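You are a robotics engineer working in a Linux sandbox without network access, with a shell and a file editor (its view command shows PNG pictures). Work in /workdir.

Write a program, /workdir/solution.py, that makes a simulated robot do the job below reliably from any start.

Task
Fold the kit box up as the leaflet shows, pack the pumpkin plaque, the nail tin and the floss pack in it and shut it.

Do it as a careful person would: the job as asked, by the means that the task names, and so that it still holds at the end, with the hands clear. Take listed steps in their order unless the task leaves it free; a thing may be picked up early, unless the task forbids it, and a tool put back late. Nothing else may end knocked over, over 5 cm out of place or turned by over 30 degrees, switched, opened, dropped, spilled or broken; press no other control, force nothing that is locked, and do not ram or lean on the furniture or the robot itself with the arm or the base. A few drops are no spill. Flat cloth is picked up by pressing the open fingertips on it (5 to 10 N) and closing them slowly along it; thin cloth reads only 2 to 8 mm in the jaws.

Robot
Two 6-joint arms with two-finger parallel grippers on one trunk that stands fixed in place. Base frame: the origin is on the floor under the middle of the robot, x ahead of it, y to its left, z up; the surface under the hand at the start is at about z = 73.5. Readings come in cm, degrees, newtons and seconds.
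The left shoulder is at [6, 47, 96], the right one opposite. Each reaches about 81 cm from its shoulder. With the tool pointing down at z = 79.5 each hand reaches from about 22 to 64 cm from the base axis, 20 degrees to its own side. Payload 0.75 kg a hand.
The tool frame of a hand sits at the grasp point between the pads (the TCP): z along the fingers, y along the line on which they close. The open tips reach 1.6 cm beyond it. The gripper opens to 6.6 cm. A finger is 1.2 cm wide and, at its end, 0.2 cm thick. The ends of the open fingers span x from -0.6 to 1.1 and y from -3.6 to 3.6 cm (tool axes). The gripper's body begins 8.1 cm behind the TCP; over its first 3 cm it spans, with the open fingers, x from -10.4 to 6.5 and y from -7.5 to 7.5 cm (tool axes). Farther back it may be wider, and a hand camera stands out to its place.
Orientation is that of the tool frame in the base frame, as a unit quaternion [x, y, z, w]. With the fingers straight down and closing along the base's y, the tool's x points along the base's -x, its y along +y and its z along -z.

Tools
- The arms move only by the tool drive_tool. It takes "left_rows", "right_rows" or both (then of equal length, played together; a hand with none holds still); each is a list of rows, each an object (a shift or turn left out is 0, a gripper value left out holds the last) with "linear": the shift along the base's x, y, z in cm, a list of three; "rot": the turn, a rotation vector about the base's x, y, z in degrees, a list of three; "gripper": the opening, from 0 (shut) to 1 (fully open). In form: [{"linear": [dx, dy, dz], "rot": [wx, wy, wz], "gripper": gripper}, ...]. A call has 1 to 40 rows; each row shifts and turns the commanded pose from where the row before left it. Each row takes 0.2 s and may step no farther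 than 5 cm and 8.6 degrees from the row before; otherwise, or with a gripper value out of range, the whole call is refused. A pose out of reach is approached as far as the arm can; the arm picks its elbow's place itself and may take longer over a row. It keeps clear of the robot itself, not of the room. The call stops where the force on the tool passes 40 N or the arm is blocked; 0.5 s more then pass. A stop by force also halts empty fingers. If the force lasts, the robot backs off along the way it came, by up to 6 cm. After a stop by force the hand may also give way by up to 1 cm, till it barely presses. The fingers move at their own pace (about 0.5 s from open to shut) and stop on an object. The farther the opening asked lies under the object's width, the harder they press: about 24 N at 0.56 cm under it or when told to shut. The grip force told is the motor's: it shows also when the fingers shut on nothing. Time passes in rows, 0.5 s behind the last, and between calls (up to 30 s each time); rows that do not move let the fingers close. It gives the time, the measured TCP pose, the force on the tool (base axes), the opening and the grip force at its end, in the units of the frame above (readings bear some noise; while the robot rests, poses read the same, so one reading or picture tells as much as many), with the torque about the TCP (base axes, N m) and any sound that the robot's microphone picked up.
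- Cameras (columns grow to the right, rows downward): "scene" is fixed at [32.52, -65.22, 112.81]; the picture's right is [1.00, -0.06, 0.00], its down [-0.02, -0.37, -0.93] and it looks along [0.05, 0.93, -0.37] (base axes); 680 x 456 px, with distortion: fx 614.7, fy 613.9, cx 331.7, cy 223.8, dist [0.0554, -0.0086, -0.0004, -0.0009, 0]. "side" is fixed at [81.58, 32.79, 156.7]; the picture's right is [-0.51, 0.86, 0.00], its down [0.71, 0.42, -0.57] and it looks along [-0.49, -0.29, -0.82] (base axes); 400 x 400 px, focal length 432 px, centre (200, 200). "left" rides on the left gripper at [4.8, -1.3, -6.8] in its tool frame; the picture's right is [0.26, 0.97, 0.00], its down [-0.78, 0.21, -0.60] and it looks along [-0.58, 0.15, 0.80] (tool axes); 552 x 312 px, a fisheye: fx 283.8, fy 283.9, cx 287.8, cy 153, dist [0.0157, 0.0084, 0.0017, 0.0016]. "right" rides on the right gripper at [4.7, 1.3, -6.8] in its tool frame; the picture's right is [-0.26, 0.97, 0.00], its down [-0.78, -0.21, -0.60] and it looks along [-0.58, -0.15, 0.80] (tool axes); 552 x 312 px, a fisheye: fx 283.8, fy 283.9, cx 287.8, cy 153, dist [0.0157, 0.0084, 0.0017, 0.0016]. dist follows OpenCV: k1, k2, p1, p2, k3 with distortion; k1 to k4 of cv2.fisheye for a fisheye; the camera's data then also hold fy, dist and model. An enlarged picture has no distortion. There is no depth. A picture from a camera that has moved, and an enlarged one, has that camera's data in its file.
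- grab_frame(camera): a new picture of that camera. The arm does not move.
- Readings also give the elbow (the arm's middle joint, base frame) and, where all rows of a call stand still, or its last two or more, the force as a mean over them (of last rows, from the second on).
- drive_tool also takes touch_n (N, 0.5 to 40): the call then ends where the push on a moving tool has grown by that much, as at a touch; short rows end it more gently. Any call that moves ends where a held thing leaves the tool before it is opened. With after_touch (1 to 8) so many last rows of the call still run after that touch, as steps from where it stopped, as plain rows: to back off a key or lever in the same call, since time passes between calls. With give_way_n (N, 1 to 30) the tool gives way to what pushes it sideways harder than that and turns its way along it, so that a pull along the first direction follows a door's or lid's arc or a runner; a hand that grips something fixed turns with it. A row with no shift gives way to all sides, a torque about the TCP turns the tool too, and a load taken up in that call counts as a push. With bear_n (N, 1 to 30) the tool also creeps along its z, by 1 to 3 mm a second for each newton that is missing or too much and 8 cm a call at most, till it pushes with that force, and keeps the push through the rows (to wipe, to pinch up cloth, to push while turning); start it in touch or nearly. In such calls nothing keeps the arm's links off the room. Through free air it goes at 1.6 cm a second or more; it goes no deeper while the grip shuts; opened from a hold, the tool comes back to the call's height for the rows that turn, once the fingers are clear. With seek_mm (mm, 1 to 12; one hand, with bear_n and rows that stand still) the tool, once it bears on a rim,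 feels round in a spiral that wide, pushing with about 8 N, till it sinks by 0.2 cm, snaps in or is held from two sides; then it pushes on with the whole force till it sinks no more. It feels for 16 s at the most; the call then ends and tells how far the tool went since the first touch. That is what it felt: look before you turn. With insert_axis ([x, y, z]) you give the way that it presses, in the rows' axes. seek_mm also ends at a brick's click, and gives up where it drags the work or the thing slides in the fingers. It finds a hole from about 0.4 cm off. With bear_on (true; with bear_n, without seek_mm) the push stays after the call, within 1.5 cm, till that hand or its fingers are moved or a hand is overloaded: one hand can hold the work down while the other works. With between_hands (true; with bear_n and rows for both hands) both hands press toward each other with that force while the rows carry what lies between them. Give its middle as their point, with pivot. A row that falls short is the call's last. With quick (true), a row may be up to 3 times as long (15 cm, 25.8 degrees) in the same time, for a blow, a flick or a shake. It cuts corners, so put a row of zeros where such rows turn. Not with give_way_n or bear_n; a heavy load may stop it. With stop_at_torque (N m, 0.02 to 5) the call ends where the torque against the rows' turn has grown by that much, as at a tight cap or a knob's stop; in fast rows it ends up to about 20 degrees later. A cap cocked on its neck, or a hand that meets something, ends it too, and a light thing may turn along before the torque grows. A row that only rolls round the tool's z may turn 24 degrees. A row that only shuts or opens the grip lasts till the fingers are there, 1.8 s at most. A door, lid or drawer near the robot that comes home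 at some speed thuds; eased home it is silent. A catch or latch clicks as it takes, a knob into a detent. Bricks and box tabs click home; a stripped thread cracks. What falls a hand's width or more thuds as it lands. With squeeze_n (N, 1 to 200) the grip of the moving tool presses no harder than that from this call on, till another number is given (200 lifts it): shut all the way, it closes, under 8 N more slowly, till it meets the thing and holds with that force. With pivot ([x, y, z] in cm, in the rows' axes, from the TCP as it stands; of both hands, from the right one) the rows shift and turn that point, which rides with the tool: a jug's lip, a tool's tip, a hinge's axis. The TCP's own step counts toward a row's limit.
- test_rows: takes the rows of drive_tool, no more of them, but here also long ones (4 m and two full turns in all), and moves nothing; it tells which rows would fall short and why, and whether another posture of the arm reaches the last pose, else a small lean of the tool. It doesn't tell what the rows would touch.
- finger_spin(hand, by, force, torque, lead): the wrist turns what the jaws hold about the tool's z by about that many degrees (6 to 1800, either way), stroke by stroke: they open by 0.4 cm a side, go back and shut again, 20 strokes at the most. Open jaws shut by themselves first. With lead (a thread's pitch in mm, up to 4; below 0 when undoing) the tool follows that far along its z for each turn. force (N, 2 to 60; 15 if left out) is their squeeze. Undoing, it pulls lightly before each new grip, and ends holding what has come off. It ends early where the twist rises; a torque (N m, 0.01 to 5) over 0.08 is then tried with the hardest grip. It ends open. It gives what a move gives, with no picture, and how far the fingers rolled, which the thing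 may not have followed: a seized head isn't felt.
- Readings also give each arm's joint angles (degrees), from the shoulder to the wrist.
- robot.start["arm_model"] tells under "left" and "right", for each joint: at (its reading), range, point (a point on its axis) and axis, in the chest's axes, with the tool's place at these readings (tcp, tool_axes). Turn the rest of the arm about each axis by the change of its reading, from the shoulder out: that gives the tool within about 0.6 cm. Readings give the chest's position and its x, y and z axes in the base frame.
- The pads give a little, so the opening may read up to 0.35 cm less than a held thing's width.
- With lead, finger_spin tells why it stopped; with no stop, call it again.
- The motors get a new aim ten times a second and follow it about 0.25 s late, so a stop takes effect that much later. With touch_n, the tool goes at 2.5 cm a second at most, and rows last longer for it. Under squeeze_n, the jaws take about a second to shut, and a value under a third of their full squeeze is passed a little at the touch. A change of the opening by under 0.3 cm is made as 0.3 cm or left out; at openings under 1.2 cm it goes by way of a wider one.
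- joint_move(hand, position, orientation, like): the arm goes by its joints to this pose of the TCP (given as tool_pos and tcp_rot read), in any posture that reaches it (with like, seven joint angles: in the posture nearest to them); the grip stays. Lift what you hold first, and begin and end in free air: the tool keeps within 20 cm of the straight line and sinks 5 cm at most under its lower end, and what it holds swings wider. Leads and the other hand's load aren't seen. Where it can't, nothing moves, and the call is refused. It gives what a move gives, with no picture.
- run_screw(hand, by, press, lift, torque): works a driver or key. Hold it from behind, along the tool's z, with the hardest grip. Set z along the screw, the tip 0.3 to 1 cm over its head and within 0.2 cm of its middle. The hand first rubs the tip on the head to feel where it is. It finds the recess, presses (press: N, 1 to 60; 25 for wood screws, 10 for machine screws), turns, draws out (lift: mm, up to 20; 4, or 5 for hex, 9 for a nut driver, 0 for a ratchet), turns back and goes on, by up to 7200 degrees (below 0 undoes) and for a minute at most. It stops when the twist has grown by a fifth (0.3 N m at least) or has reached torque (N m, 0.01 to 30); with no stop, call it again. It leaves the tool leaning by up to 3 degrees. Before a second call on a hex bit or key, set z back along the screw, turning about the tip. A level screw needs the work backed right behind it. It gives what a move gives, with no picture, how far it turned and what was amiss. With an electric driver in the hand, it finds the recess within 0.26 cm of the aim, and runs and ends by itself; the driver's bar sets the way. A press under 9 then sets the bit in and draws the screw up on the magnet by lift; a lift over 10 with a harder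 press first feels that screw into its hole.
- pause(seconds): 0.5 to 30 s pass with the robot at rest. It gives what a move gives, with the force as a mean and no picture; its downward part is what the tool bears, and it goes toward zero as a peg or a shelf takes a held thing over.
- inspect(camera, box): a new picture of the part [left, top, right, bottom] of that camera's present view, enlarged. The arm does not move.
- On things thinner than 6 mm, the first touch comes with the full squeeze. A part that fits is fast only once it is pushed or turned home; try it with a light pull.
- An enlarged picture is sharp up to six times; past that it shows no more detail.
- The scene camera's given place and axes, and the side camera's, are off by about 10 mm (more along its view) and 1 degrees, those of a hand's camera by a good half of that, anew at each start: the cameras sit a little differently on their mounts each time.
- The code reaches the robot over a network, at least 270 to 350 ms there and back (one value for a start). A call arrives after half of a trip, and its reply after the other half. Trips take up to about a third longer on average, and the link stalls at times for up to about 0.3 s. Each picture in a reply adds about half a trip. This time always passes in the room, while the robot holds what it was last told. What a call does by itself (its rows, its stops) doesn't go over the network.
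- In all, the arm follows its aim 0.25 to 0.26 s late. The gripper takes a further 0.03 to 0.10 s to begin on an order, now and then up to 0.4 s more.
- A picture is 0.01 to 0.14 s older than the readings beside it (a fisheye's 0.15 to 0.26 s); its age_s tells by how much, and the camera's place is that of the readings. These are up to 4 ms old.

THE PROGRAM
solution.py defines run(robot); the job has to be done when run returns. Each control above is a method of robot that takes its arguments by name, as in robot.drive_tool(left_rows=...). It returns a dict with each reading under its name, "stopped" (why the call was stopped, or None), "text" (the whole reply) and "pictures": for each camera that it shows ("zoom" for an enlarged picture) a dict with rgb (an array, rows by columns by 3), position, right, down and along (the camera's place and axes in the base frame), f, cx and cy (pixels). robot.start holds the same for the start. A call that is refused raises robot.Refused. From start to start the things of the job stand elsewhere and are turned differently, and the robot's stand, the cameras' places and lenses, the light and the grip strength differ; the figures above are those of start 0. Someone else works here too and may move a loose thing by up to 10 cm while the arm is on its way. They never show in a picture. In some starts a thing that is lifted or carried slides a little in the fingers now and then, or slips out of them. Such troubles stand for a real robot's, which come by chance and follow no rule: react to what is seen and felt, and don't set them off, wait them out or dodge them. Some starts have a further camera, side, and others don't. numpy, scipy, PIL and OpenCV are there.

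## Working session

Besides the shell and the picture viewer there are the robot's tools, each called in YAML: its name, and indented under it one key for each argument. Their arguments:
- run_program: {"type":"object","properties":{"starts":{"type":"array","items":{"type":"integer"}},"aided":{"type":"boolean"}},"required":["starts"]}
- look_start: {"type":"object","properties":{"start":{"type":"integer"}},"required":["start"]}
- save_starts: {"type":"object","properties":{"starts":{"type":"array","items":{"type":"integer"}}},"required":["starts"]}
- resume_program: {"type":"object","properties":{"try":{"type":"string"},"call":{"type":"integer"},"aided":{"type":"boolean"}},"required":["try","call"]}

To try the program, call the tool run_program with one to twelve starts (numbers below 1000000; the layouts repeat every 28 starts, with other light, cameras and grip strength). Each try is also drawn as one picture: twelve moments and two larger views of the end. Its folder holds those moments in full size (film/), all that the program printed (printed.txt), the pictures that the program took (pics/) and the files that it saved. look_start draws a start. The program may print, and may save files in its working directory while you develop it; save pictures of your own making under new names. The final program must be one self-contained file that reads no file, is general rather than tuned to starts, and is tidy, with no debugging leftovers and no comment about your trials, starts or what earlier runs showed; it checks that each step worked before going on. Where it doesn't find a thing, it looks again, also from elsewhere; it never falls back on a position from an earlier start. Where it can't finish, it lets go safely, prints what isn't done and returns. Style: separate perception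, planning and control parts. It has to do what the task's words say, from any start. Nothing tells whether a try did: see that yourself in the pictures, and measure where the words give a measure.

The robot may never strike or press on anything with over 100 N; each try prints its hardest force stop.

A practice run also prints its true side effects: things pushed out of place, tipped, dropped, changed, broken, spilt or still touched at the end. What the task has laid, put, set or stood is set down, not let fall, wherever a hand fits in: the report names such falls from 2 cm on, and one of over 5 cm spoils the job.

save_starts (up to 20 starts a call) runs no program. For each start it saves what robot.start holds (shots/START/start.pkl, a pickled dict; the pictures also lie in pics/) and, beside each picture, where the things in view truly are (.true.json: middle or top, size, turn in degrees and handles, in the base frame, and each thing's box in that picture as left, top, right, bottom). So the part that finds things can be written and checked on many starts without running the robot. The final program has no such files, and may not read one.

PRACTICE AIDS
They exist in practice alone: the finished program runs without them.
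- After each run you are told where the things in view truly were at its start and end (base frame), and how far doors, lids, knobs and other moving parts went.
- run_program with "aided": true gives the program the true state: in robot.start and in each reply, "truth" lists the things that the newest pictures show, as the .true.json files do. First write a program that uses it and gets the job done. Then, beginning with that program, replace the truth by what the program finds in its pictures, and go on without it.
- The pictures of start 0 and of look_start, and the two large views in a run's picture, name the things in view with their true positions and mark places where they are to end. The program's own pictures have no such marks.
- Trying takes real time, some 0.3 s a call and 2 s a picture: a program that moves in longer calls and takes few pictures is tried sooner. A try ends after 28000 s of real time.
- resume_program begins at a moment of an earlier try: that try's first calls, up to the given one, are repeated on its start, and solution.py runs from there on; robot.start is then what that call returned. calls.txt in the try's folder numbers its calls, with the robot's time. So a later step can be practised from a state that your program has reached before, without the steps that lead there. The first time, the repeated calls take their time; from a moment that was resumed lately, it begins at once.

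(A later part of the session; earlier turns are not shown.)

```bash
cd /workdir && cat src/g_ctrl.py src/h_crease.py src/k_job.py tools/dev.py tools/mk.py tools/off.py tools/lg tools/lib.py tools/mont.py tools/e.py
```

```text
# ---------------------------------------------------------------- control
class Trouble(Exception):
    """A step did not go as planned; the caller may look again and retry."""


# A way point: the hand's pose, the opening asked (cm), and the force (N) that the hand's point 'at' shall exert.
Step = namedtuple('Step', 'pose opening push at', defaults=(None, np.zeros(3), np.zeros(3)))


class Link:
    """The robot, with its newest readings."""

    def __init__(self, robot):
        self.robot, self.readings = robot, robot.start

    def call(self, tool, **arguments):
        try:
            self.readings = getattr(self.robot, tool)(**arguments)
        except self.robot.Refused as refusal:
            raise Trouble(f'{tool} was refused: {refusal}') from None
        return self.readings

    def picture(self, camera):
        return View(self.robot.grab_frame(camera=camera)['pictures'][camera])


class Arm:
    """Drives one hand to true poses, making up for calibration, sag, friction and the joints' softness."""
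    STIFFNESS = np.array([0.75, 5, 4, 1, 2, 0.5])
    FRICTION = np.array([0.02, 0.75, 0.38, 0.1, 0.2, 0.1])

    def __init__(self, link, side):
        self.link, self.side = link, side
        self.calibration = Calibration(side, inv(self.told_pose()) @ View(link.robot.start['pictures'][side]).pose)
        self.squeeze = 200
        self.restart(self.told_pose())
        self.resync()

    def reading(self, name):
        return np.array(self.link.readings[f'{self.side}_{name}'], float)

    def told_pose(self):
        return frame(Rotation.from_quat(self.reading('tcp_rot')).as_matrix(), self.reading('tool_pos')) @ ENDS

    def pose(self):
        return self.calibration.hand(joint_angles(self.side, self.told_pose()))

    def aim(self):
        return self.calibration.hand(self.q)

    def opening(self):
        return float(self.reading('grip_width'))

    def force(self):
        """The force that the world exerts on the hand."""
        return self.reading('mean force' if f'{self.side}_mean force' in self.link.readings else 'ft_force')

    def torque_about(self, point):
        """The world's torque on the hand (N m) about a point given in the hand's frame."""
        lever = self.told_pose()[:3, :3] @ (-ENDS[:3, 3] - point) / 100
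        return self.reading('ft_torque') + np.cross(lever, self.reading('ft_force'))

    def restart(self, sent):
        """Go on from where the hand is, with this as the pose that the motors were last given."""
        self.sent, self.q = sent, joint_angles(self.side, self.told_pose())
        self.drag, self.strain, self.push, self.excess = np.zeros(6), np.zeros(6), np.zeros(3), np.zeros(3)

    def command(self, q):
        sag = np.r_[0, np.array([1.22, 0.42]) * weight_levers(q), 0, 0.08, 0]
        friction = self.FRICTION * self.drag * np.interp(np.linalg.norm(self.push), (0, 10), (1, 0.45))
        return links(self.side, q - sag + friction + self.strain)[2]

    def resync(self):
        """In free air: give the motors an absolute pose, so that their aim is known exactly."""
        self.restart(self.sent)
        tcp = self.command(self.q) @ inv(ENDS)
        self.link.call('joint_move', hand=self.side, position=tcp[:3, 3].tolist(),
                       orientation=Rotation.from_matrix(tcp[:3, :3]).as_quat().tolist(),
                       like=self.reading('joint angles').tolist())
        self.sent = tcp @ ENDS

    def trim(self):
        """In free air: take what is left of the tracking error into the next rows."""
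        self.sent = self.command(joint_angles(self.side, self.told_pose()))

    def row(self, step):
        q = self.calibration.readings(step.pose)
        axes, points, hand = links(self.side, q)
        strain = np.sum(axes * np.cross(apply(hand, step.at) - points, step.push), 1) / 100 / self.STIFFNESS
        self.drag = np.clip(self.drag + (q - self.q + 0.3 * (strain - self.strain)) / 0.06, -1, 1)
        self.q, self.strain, self.push = q, strain, np.asarray(step.push, float)
        before, self.sent = self.sent @ inv(ENDS), self.command(q)
        after = self.sent @ inv(ENDS)
        row = {'linear': (after - before)[:3, 3].tolist(), 'rot': rotvec(after[:3, :3] @ before[:3, :3].T).tolist()}
        return row if step.opening is None else {**row, 'gripper': float(np.clip(step.opening / OPEN, 0, 1))}

    def move(self, *steps, speed=2.5, spin=6.0, rest=0, squeeze=None, carrying=False):
        """Go straight through the way points (speed in cm and spin in degrees a row), then rest for so many rows."""
        way, start, push = [], self.aim(), self.push
        for step in steps:
            swing = rotvec(step.pose[:3, :3] @ start[:3, :3].T)
            first, last = apply(start, step.at), apply(step.pose, step.at)
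            count = int(np.ceil(max(np.linalg.norm(last - first) / speed, np.linalg.norm(swing) / spin,
                                    np.linalg.norm(step.push - push) / 8, 0.5) - 0.01))
            for part in np.arange(1, count + 1) / count:
                axes = turn(swing, part) @ start[:3, :3]
                pose = frame(axes, first + part * (last - first) - axes @ step.at)
                way.append(step._replace(pose=pose, push=push + part * (step.push - push)))
            start, push = step.pose, step.push
        way += way[-1:] * rest
        while way:
            way = way[self.send(way[:40], squeeze, carrying):]

    def send(self, way, squeeze, carrying):
        """Drive one row per way point; gives the number that were done."""
        options = {} if squeeze in (None, self.squeeze) else {'squeeze_n': squeeze}
        self.squeeze = squeeze or self.squeeze
        reply = self.link.call('drive_tool', **{self.side + '_rows': [self.row(step) for step in way]}, **options)
        stop, short = reply['stopped'], [reply[key] for key in reply if 'out of reach' in key]
        if not stop and not short:
            return len(way)
        self.restart(self.told_pose())
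        let_go = stop and re.search(r'row (\d+).*held thing', stop)
        if let_go and not carrying:
            return max(int(let_go[1]) - 1, 1)
        if not stop:
            self.trim()
        raise Trouble(f'the {self.side} hand fell short: {stop or short[0]}')

    def bear(self, *steps, **options):
        """Move while pressing on something; what the force then reads beyond the push is eased in later steps."""
        self.move(*[step._replace(push=step.push + self.excess) for step in steps], **options)
        self.excess = np.clip(self.excess + 0.6 * Z * (self.force() + steps[-1].push), -7, 7)

    def travel(self, pose, opening=None, floor=TABLE + 14):
        """Rise to the floor's height, swing over by the joints, and go straight down to the pose."""
        start = self.aim()
        over = [frame(origin=max(floor - p[2, 3], 0) * Z) @ p for p in (start, pose)]
        first, last = (self.calibration.readings(p) for p in over)
        way = [self.calibration.hand(first + part * (last - first)) for part in np.linspace(0, 1, 9)[1:-1]]
        way = [frame(origin=max(floor - p[2, 3], 0) * Z) @ p for p in way]
        self.move(Step(over[0]), *[Step(p, opening) for p in way + [over[1], pose]], speed=3.2, spin=6.5, rest=1, squeeze=200)

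    def can_reach(self, pose, margin=2.0):
        q = self.calibration.readings(pose)
        return bool(np.all(q > JOINT_RANGE[0] + margin) and np.all(q < JOINT_RANGE[1] - margin) and q[2] > 24)

    def leeway(self, poses):
        """The least leeway on the way through these poses; a joint that would pass its end leaves none."""
        qs = np.array([self.calibration.readings(pose) for pose in poses])
        return -5.0 if np.any(np.abs(np.diff(qs, axis=0)) > 180) else min(leeway(self.side, q) for q in qs)

    def viewpoint(self, target, axes, distance, toward=(0, -0.1, 1)):
        """The hand's pose from which its camera sees the target in that direction, so far away."""
        return frame(axes, target - axes @ apply(self.calibration.lens, distance * unit(np.array(toward, float))))

    def look(self, margin=5):
        """A picture with the fingers masked, and the camera's true pose."""
        view = self.link.picture(self.side)
        for sign in (-1, 1):
            view.hide(apply(inv(self.calibration.lens), finger_hull(sign, self.opening())), margin)
        return view, self.calibration.camera(view)


# ---------------------------------------------------------------- planning: strokes that fold a panel up from the table
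FLOOR = 0.2
FACE_LEAN = 5.0


def set_after(angle):
    """The angle that a crease springs back to."""
    return max(0.62 * (angle - 14), 0)


class Crease:
    """Poses of a hand that works across a hinge whose parent panel lies flat.

    The inner finger stands on the parent, inset from the hinge, and holds the blank down; the outer one
    moves the panel. The hand leans inward about the inner finger's end. flip tells which finger is the inner one.
    """

    def __init__(self, box, hinge, flip):
        panel = PANELS[hinge]
        self.frame = box @ frame(np.column_stack([-panel.outward, np.cross(Z, -panel.outward), Z]), panel.hinge)
        self.flip, self.depth = flip, panel.depth

    def step(self, inset, lean, opening, asked=None, press=0, height=FLOOR, skew=0):
        axes = turn(Y, lean) @ turn(Z, skew) @ turn(X, skew) @ downward(-90 * self.flip)
        at = np.array([-FINGER_HALF_WIDTH * np.sign(skew), opening / 2, 0]) * self.flip
        return Step(self.frame @ frame(axes, (inset, 0, height) - axes @ at), asked, -press * Z, at)

    def inset_for(self, angle):
        """The widest inset at which the open fingers take the panel between them."""
        out, up = self.depth * np.cos(np.radians(angle)), self.depth * np.sin(np.radians(angle))
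        return min(6.15 - out - 0.1 * (angle > 5), self.depth + 0.7)

    def closing_way(self, inset, first, last, max_lean):
        """Angles, leans and openings by which the outer finger takes the panel from first as near to last as it can."""
        way, inner = [], np.array([inset, FLOOR])
        for angle in np.linspace(first, last, int((last - first) / 5) + 2):
            c, s = np.cos(np.radians(angle)), np.sin(np.radians(angle))
            along, outward = np.array([-c, s]), np.array([-s, -c])
            tip, edge = (r * along + HALF_CARD * outward - inner for r in (2.8, self.depth))
            lean = np.clip(min(angle - 72, np.degrees(np.arctan2(tip[1], -tip[0]))), 0, max_lean)
            closing, finger = turn(Z, -lean)[:2, :2].T
            opening = -edge @ closing - edge @ finger * np.tan(np.radians(FACE_LEAN))
            if angle - lean > 90 - FACE_LEAN:
                opening = (inner @ outward - HALF_CARD) / (closing @ outward)
                if (inner - opening * closing) @ along < 2.0 or edge @ closing > -0.2:
                    break
            way.append((angle, lean, opening))
        return way


# ---------------------------------------------------------------- the job
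class Job:
    def __init__(self, robot):
        self.link = Link(robot)
        self.left, self.right = Arm(self.link, 'left'), Arm(self.link, 'right')
        self.box, self.angles = None, {}

    def park(self, arm):
        arm.travel(frame(downward(), (33, 32 * -SIGN[arm.side], TABLE + 26)), OPEN)

    def find_box(self):
        views = []
        for y, lean in ((14, 22), (26, 28), (2, 15)):
            self.left.travel(frame(downward(0, lean, 0), (31, y, TABLE + 26)), OPEN)
            views.append(self.left.look(25))
            self.box, share = find_blank(views)
            if share > 0.55:
                return
        raise Trouble('the blank was not found')

    def calibrate(self, arm, target, attitudes):
        """Find the errors of an arm and its camera from pictures of the flat blank; gives the blank's pose as it sees it."""
        box, sightings, views = self.box, [], []
        for index, attitude in enumerate(attitudes):
            pose = arm.viewpoint(apply(box, target), downward(*attitude), 30 if index == 0 else 24, (0, -0.15, 1))
            while not arm.can_reach(pose):
                pose[:3, 3] += unit(shoulder(arm.side) + 20 * X - pose[:3, 3])
            arm.travel(pose, OPEN, floor=TABLE + 10)
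            view, camera = arm.look(25)
            camera = inv(box) @ camera
            fit = fit_rims(view, camera, self.angles, {'box': [1e-3] * 6, 'camera': [1.5] * 3 + [4] * 3}, 40 if index < 3 else 20)
            views.append(view)
            if fit.share > 0.75 and fit.count > 80:
                sightings.append((arm.calibration.joints_of(view), camera @ twist(fit.camera), fit.covariance[6:12, 6:12]))
                arm.calibration, box, _ = arm.calibration.refined(sightings, box)
        if len(sightings) < 4:
            raise Trouble(f'the {arm.side} camera saw too little of the blank')
        views[0].rgb = np.percentile([view.rgb for view in views], 85, axis=0).astype(np.float32)
        arm.calibration, box, misfit = arm.calibration.refined(sightings, box, views[0])
        note('calibrated', arm.side, arm.calibration.errors.round(1), misfit.round(1), place_of(box))
        return box

    def set_up(self):
        self.park(self.right)
        self.find_box()
        self.box = self.calibrate(self.left, (0, 2, 0), [
            (0, 20, 0), (60, 20, 80), (0, 35, 90), (0, 15, -90), (-90, 30, 0), (-90, 30, 180), (-170, 20, 170)])
        self.park(self.left)
        seen = self.calibrate(self.right, (0, -8, 0), [
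            (0, 25, -90), (50, 5, -120), (90, 25, -120), (140, 15, 180), (90, 10, 0), (-30, 35, -120)])
        self.right.calibration = self.right.calibration.anchored(self.box @ inv(seen))
        self.park(self.right)

    def observe(self, arm, ranges=None, shift=1.0):
        """Update the box's pose from a picture, and the angles of the hinges named, each within its range."""
        view, camera = arm.look()
        ranges = ranges or {}
        slack = {'box': [shift, shift, 1e-3, 1e-3, 1e-3, 4 * shift], 'camera': [0.08] * 3 + [0.15] * 3}
        for hinge, (low, high) in ranges.items():
            self.angles[hinge] = search_angle(view, inv(self.box) @ camera, self.angles, hinge, low, high)
            slack[hinge] = 8
        fit = fit_rims(view, inv(self.box) @ camera, self.angles, slack, 20)
        self.box, self.angles = self.box @ twist(fit.box), fit.angles
        note('seen', place_of(self.box), {k: round(self.angles[k], 1) for k in ranges}, round(fit.share, 2), fit.count)
        return fit


# ======== development wrapper
import pickle, base64, builtins, traceback
np.set_printoptions(precision=2, suppress=True, linewidth=200)
DEV = {'n': 0, 'pics': [], 'truth': {}}
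def parts():
    o = ''
    for k, t in DEV['truth'].items():
        if k == 'kit box': o = f"[{t['centre'][0]},{t['centre'][1]} {t['yaw']:.0f}" + (f" t{t['tilt']}" if t['tilt'] else '') + o
        elif abs(t.get('now', 0)) > 1.5: o += ' ' + ''.join(w[0] for w in k[8:].split()) + f"={t['now']:.0f}" + ('' if t['n'] >= DEV['n'] - 1 else '?')
    return o + ']' if o else ''
def note(*a):
    with open('log.txt', 'a') as f: builtins.print(DEV['n'], *[round(float(x), 2) if isinstance(x, (float, np.floating)) else x for x in a], parts(), file=f)
class Counted:
    def __init__(s, r): s.r = r; s.start = r.start; s.Refused = r.Refused
    def __getattr__(s, k):
        def f(**kw):
            r = getattr(s.r, k)(**kw); DEV['n'] += 1
            for t in r.get('truth', []): DEV['truth'][t['name']] = {**t, 'n': DEV['n']}
            for key in r:
                if 'sound' in key or 'heard' in key: note('SOUND', r[key])
            return r
        return f
_look = Arm.look
def look_(self, margin=5):
    v, c = _look(self, margin); j = DEV.get('job')
    with open('views.pkl', 'ab') as f:
        pickle.dump(dict(n=DEV['n'], side=self.side, rgb=v.rgb.astype(np.uint8), hidden=np.packbits(v.hidden), view={k: x for k, x in v.__dict__.items() if k not in ('rgb', 'hidden')}, camera=c, box=j and j.box, angles=j and dict(j.angles), truth=dict(DEV['truth'])), f)
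    return v, c
Arm.look = look_
def save(job, tag):
    def arm(a): d = dict(a.__dict__); d.pop('link'); c = d.pop('calibration'); d['cal'] = (c.side, c.nominal_lens, c.errors, c.anchor); return d
    st = dict(n=DEV['n'], truth=DEV['truth'], left=arm(job.left), right=arm(job.right), job={k: v for k, v in job.__dict__.items() if k not in ('link', 'left', 'right')})
    pickle.dump(st, open(f'state_{tag}.pkl', 'wb')); note('SAVE', tag)
def begin(robot):
    robot = Counted(robot)
    if not STATE:
        job = DEV['job'] = Job(robot); return job
    st = pickle.loads(base64.b64decode(STATE)); job = DEV['job'] = Job.__new__(Job); job.link = Link(robot); job.__dict__.update(st['job']); DEV['n'] = st['n']; DEV['truth'] = st['truth']
    for side in ('left', 'right'):
        a = Arm.__new__(Arm); d = st[side]; a.calibration = Calibration(*d.pop('cal')); a.excess = np.zeros(3); a.__dict__.update(d); a.link = job.link; setattr(job, side, a)
    return job
def true_angles(job):
    names = {'front wall': 'front', 'wall top': 'top', 'inner wall': 'inner', 'back wall': 'back', 'lid flap': 'flap', 'left lid wing': 'left wing', 'right lid wing': 'right wing'}
    for k, t in DEV['truth'].items():
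        if 'now' in t: job.angles[names.get(k[8:], k[8:])] = t['now']
def st(arm, tag, F=None):
    F = np.eye(4) if F is None else F; p = inv(F) @ arm.pose(); e = inv(F) @ arm.aim()
    note(tag, 'p', p[:3, 3].round(2), 'e', (p - e)[:3, 3].round(1), rotvec(p[:3, :3] @ e[:3, :3].T).round(1), 'F', (F[:3, :3].T @ arm.force()).round(), 'w', arm.opening(), arm.reading('grip_force'))
def run(robot):
    job = begin(robot)
    try: experiment(job)
    except Exception as e: note('FAIL', repr(e)[:300], [(f.name, f.lineno) for f in traceback.extract_tb(e.__traceback__)][1:])
def true_box(job, offset=(0, -.7)):
    t = DEV['truth']['kit box']; job.box = lying(t['centre'][0] + offset[0], t['centre'][1] + offset[1], t['yaw'])
def adopt(job, n):
    DEV['n'] = n; start = job.link.readings
    for t in start.get('truth', []): DEV['truth'][t['name']] = {**t, 'n': n}
    for a in (job.left, job.right): a.squeeze = 0; a.restart(a.told_pose()); a.resync()
# mk.py [run tag]: joins src + dev + tools/e.py into solution.py, optionally with a saved state
import sys,glob,base64,pickle
src=''.join(open(f).read() for f in sorted(glob.glob('/workdir/src/*.py')))
state=''
if len(sys.argv)>2:
    f=glob.glob(f'/workdir/runs/{sys.argv[1]}*/state_{sys.argv[2]}.pkl')[0]; state=base64.b64encode(open(f,'rb').read()).decode(); print(f,'call',pickle.load(open(f,'rb'))['n'])
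s=src+open('/workdir/tools/dev.py').read()+f'\nSTATE = {state!r}\n'+''.join(open(f).read() for f in sorted(glob.glob('/workdir/tools/use_*.py')))+open('/workdir/tools/e.py').read()
compile(s,'solution.py','exec'); open('/workdir/solution.py','w').write(s)
# offline helper: from off import *; job=state('064','front')
import sys,glob,pickle,numpy as np
sys.path.insert(0,'/workdir/tools')
from lib import load
globals().update(load()); np.set_printoptions(precision=2,suppress=True,linewidth=200)
def state(run,tag):
    st=pickle.load(open(glob.glob(f'/workdir/runs/{run}*/state_{tag}.pkl')[0],'rb')); job=Job.__new__(Job); job.__dict__.update(st['job'])
    for side in ('left','right'):
        a=Arm.__new__(Arm); d=st[side]; a.calibration=Calibration(*d.pop('cal')); a.__dict__.update(d); setattr(job,side,a)
    return job
#!/bin/bash
# lg [n runs] [grep -v pattern] ; env Q = sed pattern of part names to drop
for d in $(ls -d /workdir/runs/* | tail -${1:-1}); do echo "== $(basename $d)"; grep -v "${2:-^$}" $d/log.txt | sed -E "s/np.float64//g; s/\[ */[/g; s/\. /  /g; s/\.\]/]/g; s/  */ /g; s/ (${Q:-zzz})=[-0-9?]*//g" | cut -c1-${W:-230}; done
import glob,sys,os
def load(upto='z'):
    g={}
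    src=''.join(open(f).read() for f in sorted(glob.glob('/workdir/src/*.py')) if os.path.basename(f)[0]<=upto)
    open('/tmp/joined.py','w').write(src)
    exec(compile(src,'/tmp/joined.py','exec'),g); return g
import sys,cv2,numpy as np,glob
# usage: mont.py cols width files...
cols=int(sys.argv[1]); w=int(sys.argv[2]); fs=sys.argv[3:]
ims=[]
for f in fs:
    im=cv2.imread(f); h=int(w*0.66); s=min(w/im.shape[1],h/im.shape[0]); im=cv2.resize(im,None,fx=s,fy=s,interpolation=cv2.INTER_AREA if s<1 else cv2.INTER_CUBIC)
    o=np.zeros((h,w,3),np.uint8); o[:im.shape[0],:im.shape[1]]=im[:h,:w]
    cv2.putText(o,f.split('/')[-1][:-4],(3,14),0,0.5,(0,0,255),1); ims.append(o)
while len(ims)%cols: ims.append(ims[0]*0)
cv2.imwrite('/workdir/pics/m.png',np.vstack([np.hstack(ims[i:i+cols]) for i in range(0,len(ims),cols)]))
def experiment(job):
    job.yaw=-90; shut_lid(job); peek(job); save(job,'shut')
```

```bash
cd /workdir && cat tools/use_a.py tools/use_b.py tools/use_c.py tools/use_d.py tools/use_e.py
```

```text
def ang(h):
    n={'inner':'inner wall','flap':'lid flap','left wing':'left lid wing','right wing':'right lid wing','front':'front wall','top':'wall top','back':'back wall'}.get(h,h)
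    t=DEV['truth'].get('kit box '+n,{}); return round(t.get('now',-99)) if t.get('n',0)>=DEV['n'] else '?'
def brief(a,c,h,skew=0):
    at=c.step(0,0,a.opening(),skew=skew).at; p=apply(inv(c.frame)@a.pose(),at)
    return f"| {ang(h)}{'+'+str(ang('top')) if h=='inner' else ''} u{p[0]:.1f} w{a.opening():.1f} g{a.reading('grip_force'):.0f} N{a.force()[2]:.0f}"
def land(a, c, inset, lean, N, skew=0):
    d=.8*(inset>2.2); a.move(Step(c.step(inset-d, lean, OPEN, height=6.5, skew=skew).pose, OPEN), Step(c.step(inset-d, lean, OPEN, height=1.2, skew=skew).pose), Step(c.step(inset, lean, OPEN, height=1.2, skew=skew).pose, OPEN), rest=1, squeeze=200); a.trim(); a.excess *= 0
    a.bear(c.step(inset, lean, OPEN, skew=skew), c.step(inset, lean, OPEN, press=N*.5, skew=skew), speed=.6)
def unwind(a, c, inset, lean, skew=0):
    w = a.opening(); a.excess *= 0
    ws = np.r_[w, w, np.linspace(w, OPEN, 8)[1:], OPEN]; leans = lean*np.r_[1, .9, np.linspace(.9, 0, 9)[1:]]
    a.move(*[c.step(inset, l, x, asked, 12, skew=skew) for l, x, asked in zip(leans, ws, [None]*3+list(ws[2:]))],
           c.step(inset, 0, OPEN, OPEN, 0, skew=skew), c.step(inset, 0, OPEN, height=7, skew=skew))
def roll(a,c,h,inset,tops,N,skew,log):
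    for d in tops:
        w = a.opening(); a.bear(c.step(inset, d, w, w-.7, N, skew=skew), spin=2.5); log+=[brief(a,c,h,skew)]
    note(*log, a.excess); unwind(a, c, inset, d, skew)
def scoop(a, c, h, N=25, F=12, skew=0):
    inset = c.inset_for(0); S = lambda lean, w, asked=None, n=N: c.step(inset, lean, w, asked, n, skew=skew)
    load = lambda: a.torque_about(S(0, a.opening()).at) @ c.frame[:3,1]
    log=[h,'scoop']
    lean = -1.2; land(a, c, inset, lean, N, skew=skew)
    while lean > -7:
        lean -= .6; a.bear(S(lean, OPEN, n=.7*N), rest=1)
        if load() > .4: break
    for k in range(4):
        lean += .8 if k==0 else .3; a.bear(S(lean, OPEN))
        if load() < .2: break
    a.bear(S(lean, 6.3, 5.2), rest=5, squeeze=4)
    for k in range(6):
        lean -= .4; a.bear(S(lean, 6.3))
        if load() > .5: break
    a.bear(S(lean+2.5, 6.3),spin=1); a.bear(S(lean+2.5, 6.3), rest=3, squeeze=F)
    roll(a,c,h,inset,(5,14,24,35,46),N,skew,log)
def hoist(a,c,h,angle,N=22):
    inset=c.inset_for(angle); land(a,c,inset,0,N); log=[h,'hoist',inset]
    a.bear(c.step(inset,0,OPEN,None,N)); a.bear(c.step(inset,0,6.0,5.2,N),rest=4,squeeze=12)
    roll(a,c,h,inset,(14,30,46),N,0,log)
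def close(a,c,h,angle,target,max_lean=38,N=20):
    inset=c.inset_for(angle); way=c.closing_way(inset,angle,target,max_lean); land(a,c,inset,0,N); log=[h,'close',inset]
    for part in np.array_split(np.array(way),3):
        a.bear(*[c.step(inset,lean,w-.15,w-.5,N) for _,lean,w in part],rest=1); log+=[brief(a,c,h),f'({part[-1,0]:.0f},{part[-1,1]:.0f},{part[-1,2]:.1f})']
    note(*log); a.excess *= 0; back=[w for w in way[::-2] if w[0]>=min(110,way[-1][0])]
    a.move(*[c.step(inset,lean,w,w,14) for _,lean,w in back]); unwind(a,c,inset,back[-1][1]); return way[-1][0]
def fold(job,h,flip,target,want):
    a=job.left; c=Crease(job.box,h,flip); a.travel(c.step(2,15,OPEN,height=11).pose,OPEN,floor=TABLE+10); job.observe(a)
    for k in range(6):
        c=Crease(job.box,h,flip); angle=job.angles.get(h,0)
        if angle>want: break
        a.move(Step(c.step(c.inset_for(angle),0,OPEN,height=7).pose))
        if angle<3: scoop(a,c,h)
        elif angle<30: hoist(a,c,h,angle)
        else: close(a,c,h,angle,target)
        true_angles(job)
        a.move(Step(c.step(2,15,OPEN,height=11).pose),rest=1); job.observe(a,{h:(0,120)}); true_angles(job)
def slide(job, goal):
    a=job.left; R=downward(-90); d=np.r_[unit(np.array(goal)-job.box[:2,3]),0]; G=lambda B,z,N=0,f=0:Step(B@frame(R,(0,0,z+.15)),OPEN,N*(f*d-Z))
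    a.travel(G(job.box,1.5).pose,OPEN); a.trim(); a.move(G(job.box,0),G(job.box,0,12),speed=.7,rest=1)
    job.box=lying(*goal,place_of(job.box)[2]); a.move(G(job.box,0,14,.3),speed=1,rest=1); st(a,'slid'); a.move(G(job.box,0),G(job.box,3))
def peek(job, target=(0,0,0), ranges=None, att=(0,20,0), d=24):
    a=job.left; a.travel(a.viewpoint(apply(job.box,target),downward(*att),d),OPEN,floor=TABLE+10); return job.observe(a,ranges)
class Corner:
    def __init__(self, box, ear, flip):
        s, t = np.sign(PANELS[ear].hinge[:2])
        self.box, self.flip = box, flip
        self.origin, self.axes = np.array([s*7.65, t*7.35]), np.diag([-s, -t])
    def step(self, anchor, point, press=0, height=FLOOR, lean=5, bias=0, tilt=0):
        a, p = (self.origin + self.axes @ v for v in (anchor, point))
        d = a - p; w = min(np.linalg.norm(d)/np.cos(np.radians(lean)), OPEN); heading = np.degrees(np.arctan2(d[1], d[0]))
        way = np.r_[unit(d), 0]; hand = np.linalg.det(self.axes)
        axes = turn(way, tilt*hand) @ downward(heading - 90*self.flip, lean, heading); at = np.array([0, w/2*self.flip, 0])
        height = height + FINGER_HALF_WIDTH*np.sin(np.radians(abs(tilt)))
        return Step(self.box @ frame(axes, (*a, height) - axes @ at), w + bias, -press*Z, at)
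def polar(theta, r): return r*np.array([np.sin(np.radians(theta)), -np.cos(np.radians(theta))])
def sweep(job, h, N=22, parts=4, end_u=2.7):
    a = job.left; side = h.split()[0]+' side'; t0 = job.angles.get(h, 0); n = polar(t0+90, 1); thales = t0 < 33
    start = polar(t0, 3.0 if thales else 5.2) - n*(max(5*np.cos(np.radians(job.angles[side]))*n[0], 0) + .5); anchor = start + OPEN*n
    way = [(start, 2, 0)]
    if thales:
        for t in np.arange(t0-4, 175, 5.):
            m = polar(t+90, 1); w = anchor@m + .1
            if w < .55: break
            way.append((anchor - w*m, 3, 0))
    else:
        for t in np.arange(t0-4, 175, 6.):
            p = polar(t, np.interp(t-t0, (0, 30, 100), (5.2, 4.4, 4.0)))
            if t > 110 and (np.linalg.norm(p-anchor) > OPEN or p[0] < end_u): break
            way.append((p, np.interp(t-t0, (0, 30), (3, 9)), 0))
    best = None
    for flip in (1, -1):
        c = Corner(job.box, h, flip); room = a.leeway([c.step(anchor, p, lean=l, tilt=x).pose for p, l, x in way])
        if best is None or room > best[0]: best = (room, c)
    c = best[1]; S = lambda i, **k: c.step(anchor, way[i][0], lean=way[i][1], tilt=way[i][2], **k)
    high = c.step(anchor-1.2*n, start-1.2*n, height=6.5, lean=2, tilt=way[0][2])
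    a.travel(high.pose, OPEN, floor=TABLE+7); a.trim(); a.move(S(0, height=1.2), rest=1); a.trim(); a.excess *= 0
    a.bear(S(0), S(0, press=N*.5), speed=.6); a.bear(S(0, press=N)); log = [h, c.flip, best[0], ang(h), ang(side)]
    for part in np.array_split(np.arange(1, len(way)), parts):
        a.bear(*[S(i, press=N) for i in part], rest=1); log += ['|', way[part[-1]][0].round(1), ang(h), ang(side), f'w{a.opening():.1f}/{S(part[-1]).opening:.1f} g{a.reading("grip_force"):.0f}']
    note(*log); a.excess *= 0
    back = list(range(len(way)-1, 1, -2))+[1]
    a.move(*[S(i, press=14) for i in back], S(1)); a.move(S(1, height=7))
def tuck(job, h, N=22):
    a = job.left; side = h.split()[0]+' side'; t0 = job.angles[h]; n = polar(t0+90, 1)
    start = polar(t0, 4.2) - .8*n; anchor = np.array([6.3, min(3.2, start[1]+np.sqrt(6.5**2-(6.3-start[0])**2))])
    way = [(start, 2)] + [(polar(t, np.interp(t, (t0, 170), (4.2, 3.7))), np.interp(t, (t0, 110, 160), (3, 8, 22))) for t in np.linspace(t0-4, 172, 19)]
    room, flip = max((a.leeway([Corner(job.box, h, f).step(anchor, p, lean=l).pose for p, l in way]), f) for f in (1, -1)); c = Corner(job.box, h, flip)
    S = lambda i, **k: c.step(anchor, way[i][0], lean=way[i][1], **k)
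    a.travel(S(0, height=7).pose, OPEN, floor=TABLE+7); a.trim(); a.move(S(0, height=1.2), rest=1); a.trim(); a.excess *= 0
    a.bear(S(0), S(0, press=N*.5), speed=.6); a.bear(S(0, press=N)); log = [h, c.flip, room, ang(h), ang(side)]
    for part in np.array_split(np.arange(1, len(way)), 4):
        a.bear(*[S(i, press=N) for i in part], rest=1); log += ['|', ang(h), ang(side), f'w{a.opening():.1f}/{S(part[-1]).opening:.1f}']
    note(*log); a.excess *= 0
    a.move(*[S(i, press=10) for i in list(range(len(way)-1, 1, -2))+[1]], S(1)); a.move(S(1, height=7))
def face_pose(box, angles, h, r, lean, flip, along=0):
    """Hand with its ends on panel h, r from the hinge; lean is the fingers' angle to the panel."""
    P = PANELS[h]; F = box @ panel_frames(angles)[h]
    local = frame(np.column_stack([-P.outward, np.cross(Z, -P.outward), Z]), P.hinge)
    return F @ local @ frame(turn(Y, -90 + lean) @ downward(-90*flip), (-r, along, 0))
def haul(job, goal, h='left side'):
    a = job.left; goal = lying(*goal)
    G = lambda B, f, r=3.6: face_pose(B, job.angles, f[0], r, 3, f[1])
    room, f = max((a.leeway([G(job.box, f), G(goal, f)]), f) for f in [(h, s) for s in (1, -1) for h in ('left side', 'right side')])
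    a.travel(G(job.box, f, 7), 3.4, floor=TABLE+10); a.trim(); a.move(Step(G(job.box, f)), rest=1); a.move(Step(G(job.box, f), 0), rest=4, squeeze=15)
    w = a.opening(); a.move(Step(G(goal, f)), rest=1, speed=1.5, spin=4); job.box = goal
    a.move(Step(G(goal, f), 3.0), rest=1); a.move(Step(G(goal, f, 8))); note('hauled', room, w)
def nudge(job, h, N=14):
    a = job.left; angle = job.angles[h]
    best = max((a.leeway([Crease(job.box, h, f).step(3.5, 0, 6).pose]), f) for f in (1, -1)); c = Crease(job.box, h, best[1]); inset = c.inset_for(angle)-.3
    a.travel(c.step(inset, 0, OPEN, height=7).pose, OPEN, floor=TABLE+7); land(a, c, inset, 2, N)
    a.bear(c.step(inset, 2, OPEN, None, N), *[c.step(inset, 2, w, w, N) for w in np.linspace(OPEN, inset+.1, 5)], rest=1); note('nudge', best)
    a.move(*[c.step(inset, 2, w, w, N) for w in np.linspace(inset+.1, OPEN, 4)], c.step(inset, 2, OPEN), c.step(inset, 2, OPEN, height=7))
def crease_for(job, h, top=46):
    a = job.left
    room, f = max((a.leeway([Crease(job.box, h, f).step(1, l, 6).pose for l in (0, top/2, top)]), f) for f in (1, -1)); c = Crease(job.box, h, f)
    if h == 'inner': c.depth = 4.98
    c.room = room; return c
def pin(job, point, lean=30, N=25):
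    a = job.left; p = np.r_[point, FLOOR+.1]
    G = lambda yaw, z=0: job.box @ frame(downward(yaw, lean, 90), p + z*Z)
    room, yaw = max((a.leeway([G(y)]), y) for y in (0, 180))
    a.travel(G(yaw, 1.5), 0.2, floor=TABLE+9); a.trim(); a.excess *= 0
    a.bear(Step(G(yaw)), Step(G(yaw), None, -N*.6*Z), speed=.6); a.bear(Step(G(yaw), None, -N*Z)); note('pin', room, a.force())
def unpin(job):
    a = job.left; p = a.aim(); a.move(Step(p), Step(frame(origin=2*Z)@p), Step(frame(origin=9*Z+job.box[:3,1]*3)@p))
def heading2(d): return np.array([-np.cos(np.radians(d)), np.sin(np.radians(d))])
def roll_step(c, front, top, inner, r, lean, w, fx=0, fz=0):
    way = front+top+inner; I = 5.31*heading2(front) + .68*heading2(front+top); E = I + 4.98*heading2(way)
    flank = max(way, 114+lean); tip = E - (4.98-r)*heading2(flank) + np.interp(way, (150, 230), (.35, .15))*heading2(flank-90)
    snug = (tip[0]+.15)/np.cos(np.radians(lean))
    if way > 160: w = snug + w
    s = c.step(tip[0], lean, w, w, height=tip[1]); return s._replace(push=c.frame[:3,:3]@(fx,0,fz))
def between(keys, n):
    keys = np.array(keys, float); return [a+(b-a)*t for a,b in zip(keys,keys[1:]) for t in np.arange(1,n+1)/n]
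def front_log(a, c):
    s = c.step(0,0,a.opening()); p = apply(inv(c.frame)@a.pose(), s.at); e = apply(inv(c.frame)@a.aim(), s.at); F = (c.frame[:3,:3].T@a.force()).round()
    return f"|{ang('front')},{ang('top')},{ang('inner')} s{ang('left side')},{ang('right side')} e{ang('left front ear')},{ang('right front ear')} p{p[::2].round(1)} d{(p-e)[::2].round(1)} F{F[::2]} w{a.opening():.1f} g{a.reading('grip_force'):.0f}"
def tipstep(c, along, x, z, lean, fx=0, fz=0):
    return Step(c.frame@frame(turn(Y,lean)@downward(-90*c.flip),(x,-along,z)), 0, c.frame[:3,:3]@(fx,0,-fz))
def tiplog(a,c): return f"{(inv(c.frame)@a.pose())[[0,2],3].round(1)} F{(c.frame[:3,:3].T@a.force()).round()[::2]}"
def lock_front(job, xr=3, xl=-3.5):
    a, b = job.right, job.left; i0 = job.angles['inner']
    def on(front, top, inner, r, lean, fx=0, fz=0):
        way = front+top+inner; E = 5.31*heading2(front) + .68*heading2(front+top) + 4.98*heading2(way)
        flank = max(way, 114+lean); return (*(E - (4.98-r)*heading2(flank) + .35*heading2(flank-90)), lean, fx, fz)
    U = [on(0,0,i0,3.4,-30), on(8,4,i0+9,3.4,-30), on(25,8,48,3.3,-30,2), on(45,9,52,3.3,-30,3), on(68,9,52,3.3,-30,3), on(45,3,i0,3.3,-32), on(15,0,i0,3.3,-40)]
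    W = [on(15,0,i0,1,-50), on(35,0,i0,1,-50), on(55,2,i0+2,1,-50,2), on(75,3,i0+4,1,-50,2), on(91,4,i0+6,1,-50,3,1), (1.6,6.5,-50,3,4), (2.0,5.8,-50,3,8), (2.0,5.5,-50,3,18)]
    room, f = max((a.leeway([tipstep(Crease(job.box,'front',f), xr, *w).pose for w in U+W]), f) for f in (1,-1)); c = Crease(job.box,'front',f)
    V = [(4.6,8,38,0,0),(4.4,4.6,38,0,3),(4.05,3.6,38,-2,4),(3.1,2.55,38,-4,4),(1.85,1.85,38,-6,3),(1.0,1.5,38,-8,3)]
    room2, f2 = max((b.leeway([tipstep(Crease(job.box,'front',f), xl, *w).pose for w in V]), f) for f in (1,-1)); d = Crease(job.box,'front',f2); note('room', room, f, room2, f2)
    R = lambda w: tipstep(c, xr, *w); L = lambda w: tipstep(d, xl, *w); log = lambda: note(front_log(a,c).split(' p')[0], 'R', tiplog(a,c), 'L', tiplog(b,c))
    first = R(U[0]); first = first._replace(pose=frame(origin=-job.box[:3,1]*1.2)@first.pose)
    a.travel(frame(origin=4*Z)@first.pose, 0); a.move(first, rest=1); a.trim()
    for part in (U[:5], U[5:]+W[:1], W[1:4], W[4:5], W[5:6], W[6:7], W[7:]): a.move(*map(R,part), speed=.8, rest=1); log()
    p = b.aim(); b.move(Step(p), Step(frame(origin=2*Z)@p), L((8.5,8,38)), L(V[0]), rest=1); b.trim(); log(); save(job,'held')
    for w in V[1:]: b.move(L(w), speed=.6, rest=1); log()
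    for N in (24,30): a.move(R((2.2,5.1,-50,5,N)), rest=2); log()
    b.move(L((1.0,1.2,38,-12,9)), rest=2); log()
    b.move(L((1.2,1.5,38)), *[L(w[:3]) for w in V[-2::-1]], L((8,10,38))); log()
    a.move(R((2.1,5.5,-50)), R((1.5,7.5,-50)), R((-3,11,-45))); log()
def lid_log(job, tag=''):
    t = DEV['truth']; g = lambda k: round(t.get('kit box '+k, {}).get('now', -99)); B = inv(job.box)
    note(tag, f"b{ang('back')} l{ang('lid')} f{ang('flap')} w{ang('left wing')},{ang('right wing')} e{ang('left back ear')},{ang('right back ear')}", 'L', (B@job.left.pose())[1:3,3].round(1), (B[:3,:3]@job.left.force()).round(), 'R', (B[:3,:3]@job.right.force()).round())
def hold_ridge(job, x=0, N=20):
    a = job.right; W = [(0.5,9,-50),(1.8,6.3,-50),(2.0,5.4,-50,0,6),(2.0,5.1,-50,1,N)]
    room, f = max((a.leeway([tipstep(Crease(job.box,'front',f), x, *w).pose for w in W]), f) for f in (1,-1)); c = Crease(job.box,'front',f)
    a.travel(tipstep(c,x,*W[0]).pose, 0); a.trim(); a.move(*[tipstep(c,x,*w) for w in W[1:]], speed=.8, rest=1); note('hold', room, f); job.hold = (f, x)
def leave_ridge(job):
    a = job.right; f, x = job.hold; c = Crease(job.box,'front',f); a.move(*[tipstep(c,x,*w) for w in [(2,5.3,-50),(1.6,6.2,-50),(-3,7.5,-50),(-6,12,-40)]])
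def lift_lid(job, h='left wing', top=92):
    a = job.left; s = np.sign(PANELS[h].hinge[0])
    def G(theta, flip, r=2.4):
        p = face_pose(np.eye(4), {h: job.angles[h]}, h, r, 0, flip); tip = p[:3,3]
        return job.box @ about(PANELS['back'].hinge, X, theta) @ about(tip, X, -38) @ p
    room, f = max((a.leeway([G(t, f) for t in range(0, top, 15)]), f) for f in (1,-1)); note('lift', room, f)
    back = lambda p, d: p @ frame(origin=-d*Z)
    a.travel(back(G(0,f),6), 3.0, floor=TABLE+10); a.trim(); a.move(Step(G(0,f)), rest=1); a.move(Step(G(0,f),0), rest=4, squeeze=15); lid_log(job, a.opening())
    for lo, hi in ((0,10),(10,20),(20,35),(35,55),(55,75),(75,top)):
        a.move(*[Step(G(t,f)) for t in np.linspace(lo,hi,5)[1:]], rest=1); lid_log(job, hi)
    a.move(*[Step(G(t,f)) for t in np.linspace(top,55,9)], rest=1); lid_log(job)
    a.move(Step(G(55,f),3), rest=2); a.move(Step(back(G(55,f),7)), rest=1); lid_log(job)
def lid_step(job, yaw, b, l, s, lean, N=0, x=0):
    t = np.radians(b+l); d, n = np.array([0,np.cos(t),np.sin(t)]), np.array([0,np.sin(t),-np.cos(t)])
    off = .15 + .48*abs(np.cos(np.radians(b+l-90+lean))) + max(0, (14.25-s)*np.tan(np.radians(17-(b+l-90+lean))))
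    P = np.array([x, 7.65+5.3*np.cos(np.radians(b)), 5.3*np.sin(np.radians(b))]) + s*d + off*n
    return Step(job.box @ frame(downward(yaw, lean, 90), P), OPEN, job.box[:3,:3]@(-N*n))
def push_lid(job):
    a = job.left; W = [(36,0,10.5,45),(48,0,10.5,45),(60,0,10,45),(70,1,9,45),(80,2,8,45),(88,5,7,45,2),(90,14,6,42,3),(90,25,5.5,35,3),(90,40,5.5,25,2),(90,50,6,18,2),(90,58,6.5,15,2),(90,66,7.5,12,1),(90,73,8.5,8,1),(90,80,9.5,5,1),(90,86,10,0,1),(90,90,10.5,0,6),(90,90,10.5,0,14),(90,90,10.5,0,24)]
    room, yaw = max((a.leeway([lid_step(job, y, *w).pose for w in W]), y) for y in (90,-90)); note("push", room, yaw); job.yaw = yaw
    first = lid_step(job, yaw, *W[0]).pose
    a.travel(first @ frame(origin=-7*Z), OPEN, floor=TABLE+24); a.move(Step(first), rest=1); a.trim()
    for k, w in enumerate(W[1:]):
        a.move(lid_step(job, yaw, *w), speed=1.2, rest=1); lid_log(job, w[:2])
        if w[1] == 58: leave_ridge(job); lid_log(job); save(job, 'nearly')
    a.move(lid_step(job, yaw, 90,90,10.5,0), Step(frame(origin=6*Z)@lid_step(job, yaw, 90,90,10.5,0).pose), rest=1); lid_log(job)
def bend_back(job, h, goal):
    a = job.left; G = lambda t, f, r=2.6: face_pose(job.box, {h: t}, h, r, 0, f); t0 = job.angles[h]
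    room, f = max((a.leeway([G(t0, f), G(goal, f)]), f) for f in (1,-1))
    a.travel(G(t0, f, 7), 2.5, floor=TABLE+10); a.trim(); a.move(Step(G(t0, f)), rest=1); a.move(Step(G(t0, f), 0), rest=4, squeeze=20)
    a.move(*[Step(G(t, f), None, -4*Z) for t in np.linspace(t0, goal, 6)], rest=1); a.move(Step(G(goal, f), 2.5), rest=2); a.move(Step(G(goal, f, 8)), rest=1); lid_log(job, room)
def push_lid(job):
    a = job.left; W = [(36,0,10.5,45),(60,0,10,45),(80,2,8,45),(90,14,6,42,3),(90,40,5.5,25,2),(90,58,6.5,15,2),(90,66,7,12,2),(90,72,7.5,10,3),(90,76,8,8,3),(90,79,8,6,3),(90,83,8.5,4,4),(90,87,9,2,5),(90,90,9.5,0,6),(90,90,9.5,0,14),(90,90,9.5,0,24)]
    room, yaw = max((a.leeway([lid_step(job, y, *w).pose for w in W]), y) for y in (90,-90)); note("push", room, yaw); job.yaw = yaw
    first = lid_step(job, yaw, *W[0]).pose
    a.travel(first @ frame(origin=-7*Z), OPEN, floor=TABLE+24); a.move(Step(first), rest=1); a.trim()
    for k, w in enumerate(W[1:]):
        a.move(lid_step(job, yaw, *w), speed=1.2, rest=1); lid_log(job, w[:2])
        if w[1] == 58: save(job, 'nearly')
        if w[1] == 79: leave_ridge(job); lid_log(job)
    job.link.picture('scene'); end = lid_step(job, yaw, 90,90,9.5,0)
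    a.move(end, Step(frame(origin=1*Z)@end.pose), rest=1); lid_log(job); a.move(Step(frame(origin=6*Z)@end.pose), rest=1); lid_log(job)
def leave_ridge(job):
    a = job.right; f, x = job.hold; c = Crease(job.box,'front',f); a.move(*[tipstep(c,x,*w) for w in [(2,5.4,-50),(1.0,5.9,-50),(-1,6.3,-50),(-3,7.5,-50),(-6,12,-40)]], speed=1)
def fold2(job,h,want,target):
    a=job.left; c=crease_for(job,h); note('room',h,c.room,c.flip); a.travel(c.step(2,15,OPEN,height=11).pose,OPEN,floor=TABLE+10); a.look(); true_box(job,(0,.4))
    for k in range(5):
        c=Crease(job.box,h,c.flip); angle=job.angles.get(h,0)
        if angle>want: break
        a.move(Step(c.step(c.inset_for(angle),0,OPEN,height=7).pose))
        if angle<3: scoop(a,c,h)
        elif angle<30: hoist(a,c,h,angle)
        else: close(a,c,h,angle,target)
        a.move(Step(c.step(2,15,OPEN,height=11).pose),rest=1); a.look(); true_angles(job); true_box(job,(0,.4))
def push_lid(job):
    a = job.left; W = [(36,0,10.5,45),(60,0,10,45),(80,2,8,45),(90,14,6,42,3),(90,35,5.5,28,2),(90,50,6,18,2)]
    room, yaw = max((a.leeway([lid_step(job, y, *w).pose for w in W]), y) for y in (90,-90)); note("push", room, yaw); job.yaw = yaw
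    first = lid_step(job, yaw, *W[0]).pose
    a.travel(first @ frame(origin=-7*Z), OPEN, floor=TABLE+24); a.move(Step(first), rest=1); a.trim()
    for w in W[1:]: a.move(lid_step(job, yaw, *w), speed=1.2, rest=1); lid_log(job, w[:2])
    save(job,'nearly')
def shut_lid(job):
    a, b = job.left, job.right; f, x = job.hold; c = Crease(job.box,'front',f); R = lambda *w: tipstep(c,x,*w)
    def L(l, h=4.6, lean=12, N=1): return lid_step(job, job.yaw, 90, l, h/np.sin(np.radians(l)), lean, N)
    b.move(*[R(*w) for w in [(2,5.4,-50),(1.0,5.9,-50),(-1.2,6.5,-55),(-3,8.8,-55)]], speed=1, rest=1); lid_log(job)
    a.move(L(61), speed=.6, rest=1); lid_log(job,61)
    b.move(R(-1,8.8,-55), R(1.0,8.6,-55,4), speed=.6, rest=1); lid_log(job)
    for l, w in ((66,(1.3,7.8)),(70,(1.3,7.2)),(74,(1.2,6.8)),(78,(1.0,6.5))):
        b.move(R(*w,-55,4,2), speed=.6); a.move(L(l,N=5), speed=.6, rest=1); lid_log(job,l)
    b.move(R(-2,7,-50), R(-6,12,-40), rest=1); lid_log(job); save(job,'in')
    for l, N in ((84,5),(90,5),(90,10),(90,16)): a.move(L(l,N=N), speed=.6, rest=1); lid_log(job,l)
    for l in (90,84,70,50): a.move(L(l,N=0), speed=.6, rest=1); lid_log(job,l)
    job.link.call('pause', seconds=20); lid_log(job)
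def together(job, lefts, rights):
    r = job.link.call('drive_tool', left_rows=[job.left.row(s) for s in lefts], right_rows=[job.right.row(s) for s in rights])
    if r['stopped']: raise Trouble(r['stopped'])
def shut_lid(job):
    a, b = job.left, job.right; f, x = job.hold; c = Crease(job.box,'front',f); R = lambda *w: tipstep(c,x,*w); f0 = job.angles['flap']
    def L(l, h=7, lean=12, N=1): return lid_step(job, job.yaw, 90, l, h/np.sin(np.radians(l)), lean, N)
    def F(l, f, N=0, r=2.8):
        p = apply(panel_frames({'back':90,'lid':l,'flap':f})['flap'], (0, 27.2+r, -.35)); n = np.radians(l+f-180)
        return R(p[1]+7.65, p[2], -55, N*np.cos(n), -N*np.sin(n))
    a.move(L(50), L(55), speed=.8, rest=1); lid_log(job,55)
    b.move(*[R(*w) for w in [(2,5.4,-50),(1.0,5.9,-50),(-1.2,6.5,-55),(-3,8.8,-55)]], speed=1, rest=1); lid_log(job)
    a.move(L(58), speed=.6, rest=1); lid_log(job,58)
    b.move(F(58,f0-15), F(58,f0), F(58,112,4), speed=.6, rest=1); lid_log(job)
    for ls in ((60,62,64,64),(66,68,70,70),(72,74,76,76)):
        together(job, [L(l,N=4) for l in ls], [F(l,112,4) for l in ls]); lid_log(job,ls[-1])
    b.move(R(-2,7,-55), R(-6,12,-40), rest=1); lid_log(job); save(job,'in')
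    for l, N in ((84,5),(90,5),(90,10),(90,16)): a.move(L(l,N=N), speed=.6, rest=1); lid_log(job,l)
    for l in (90,84,70,50): a.move(L(l,N=0), speed=.6, rest=1); lid_log(job,l)
    job.link.call('pause', seconds=20); lid_log(job)
```

```bash
cd /workdir && ls runs | tail -5 && ls runs/080* runs/080*/film runs/080*/pics | head -60 && cat runs/080*/printed.txt | head -30; ls pics | head -80; nproc; free -g
```

```text
076_start16
077_start16
078_start16
079_start16
080_start16
runs/080_start16:
calls.txt
film
film.png
log.txt
pics
printed.txt
solution.py
state_in.pkl
state_shut.pkl
views.pkl

runs/080_start16/film:
00_1678s.png
01_1678s.png
02_1678s.png
03_1678s.png
04_1678s.png
05_1678s.png
06_1738s.png
07_1738s.png
08_1738s.png
09_1738s.png
10_1738s.png
11_1738s.png

runs/080_start16/pics:
902_left.json
902_left.png
g.png
leaf.png
m.png
m_left0.png
m_left1.png
m_right0.png
m_right1.png
m_scene0.png
m_scene1.png
rect.png
2
               total        used        free      shared  buff/cache   available
Mem:               3           0           3           0           0           3
Swap:              0           0           0
```

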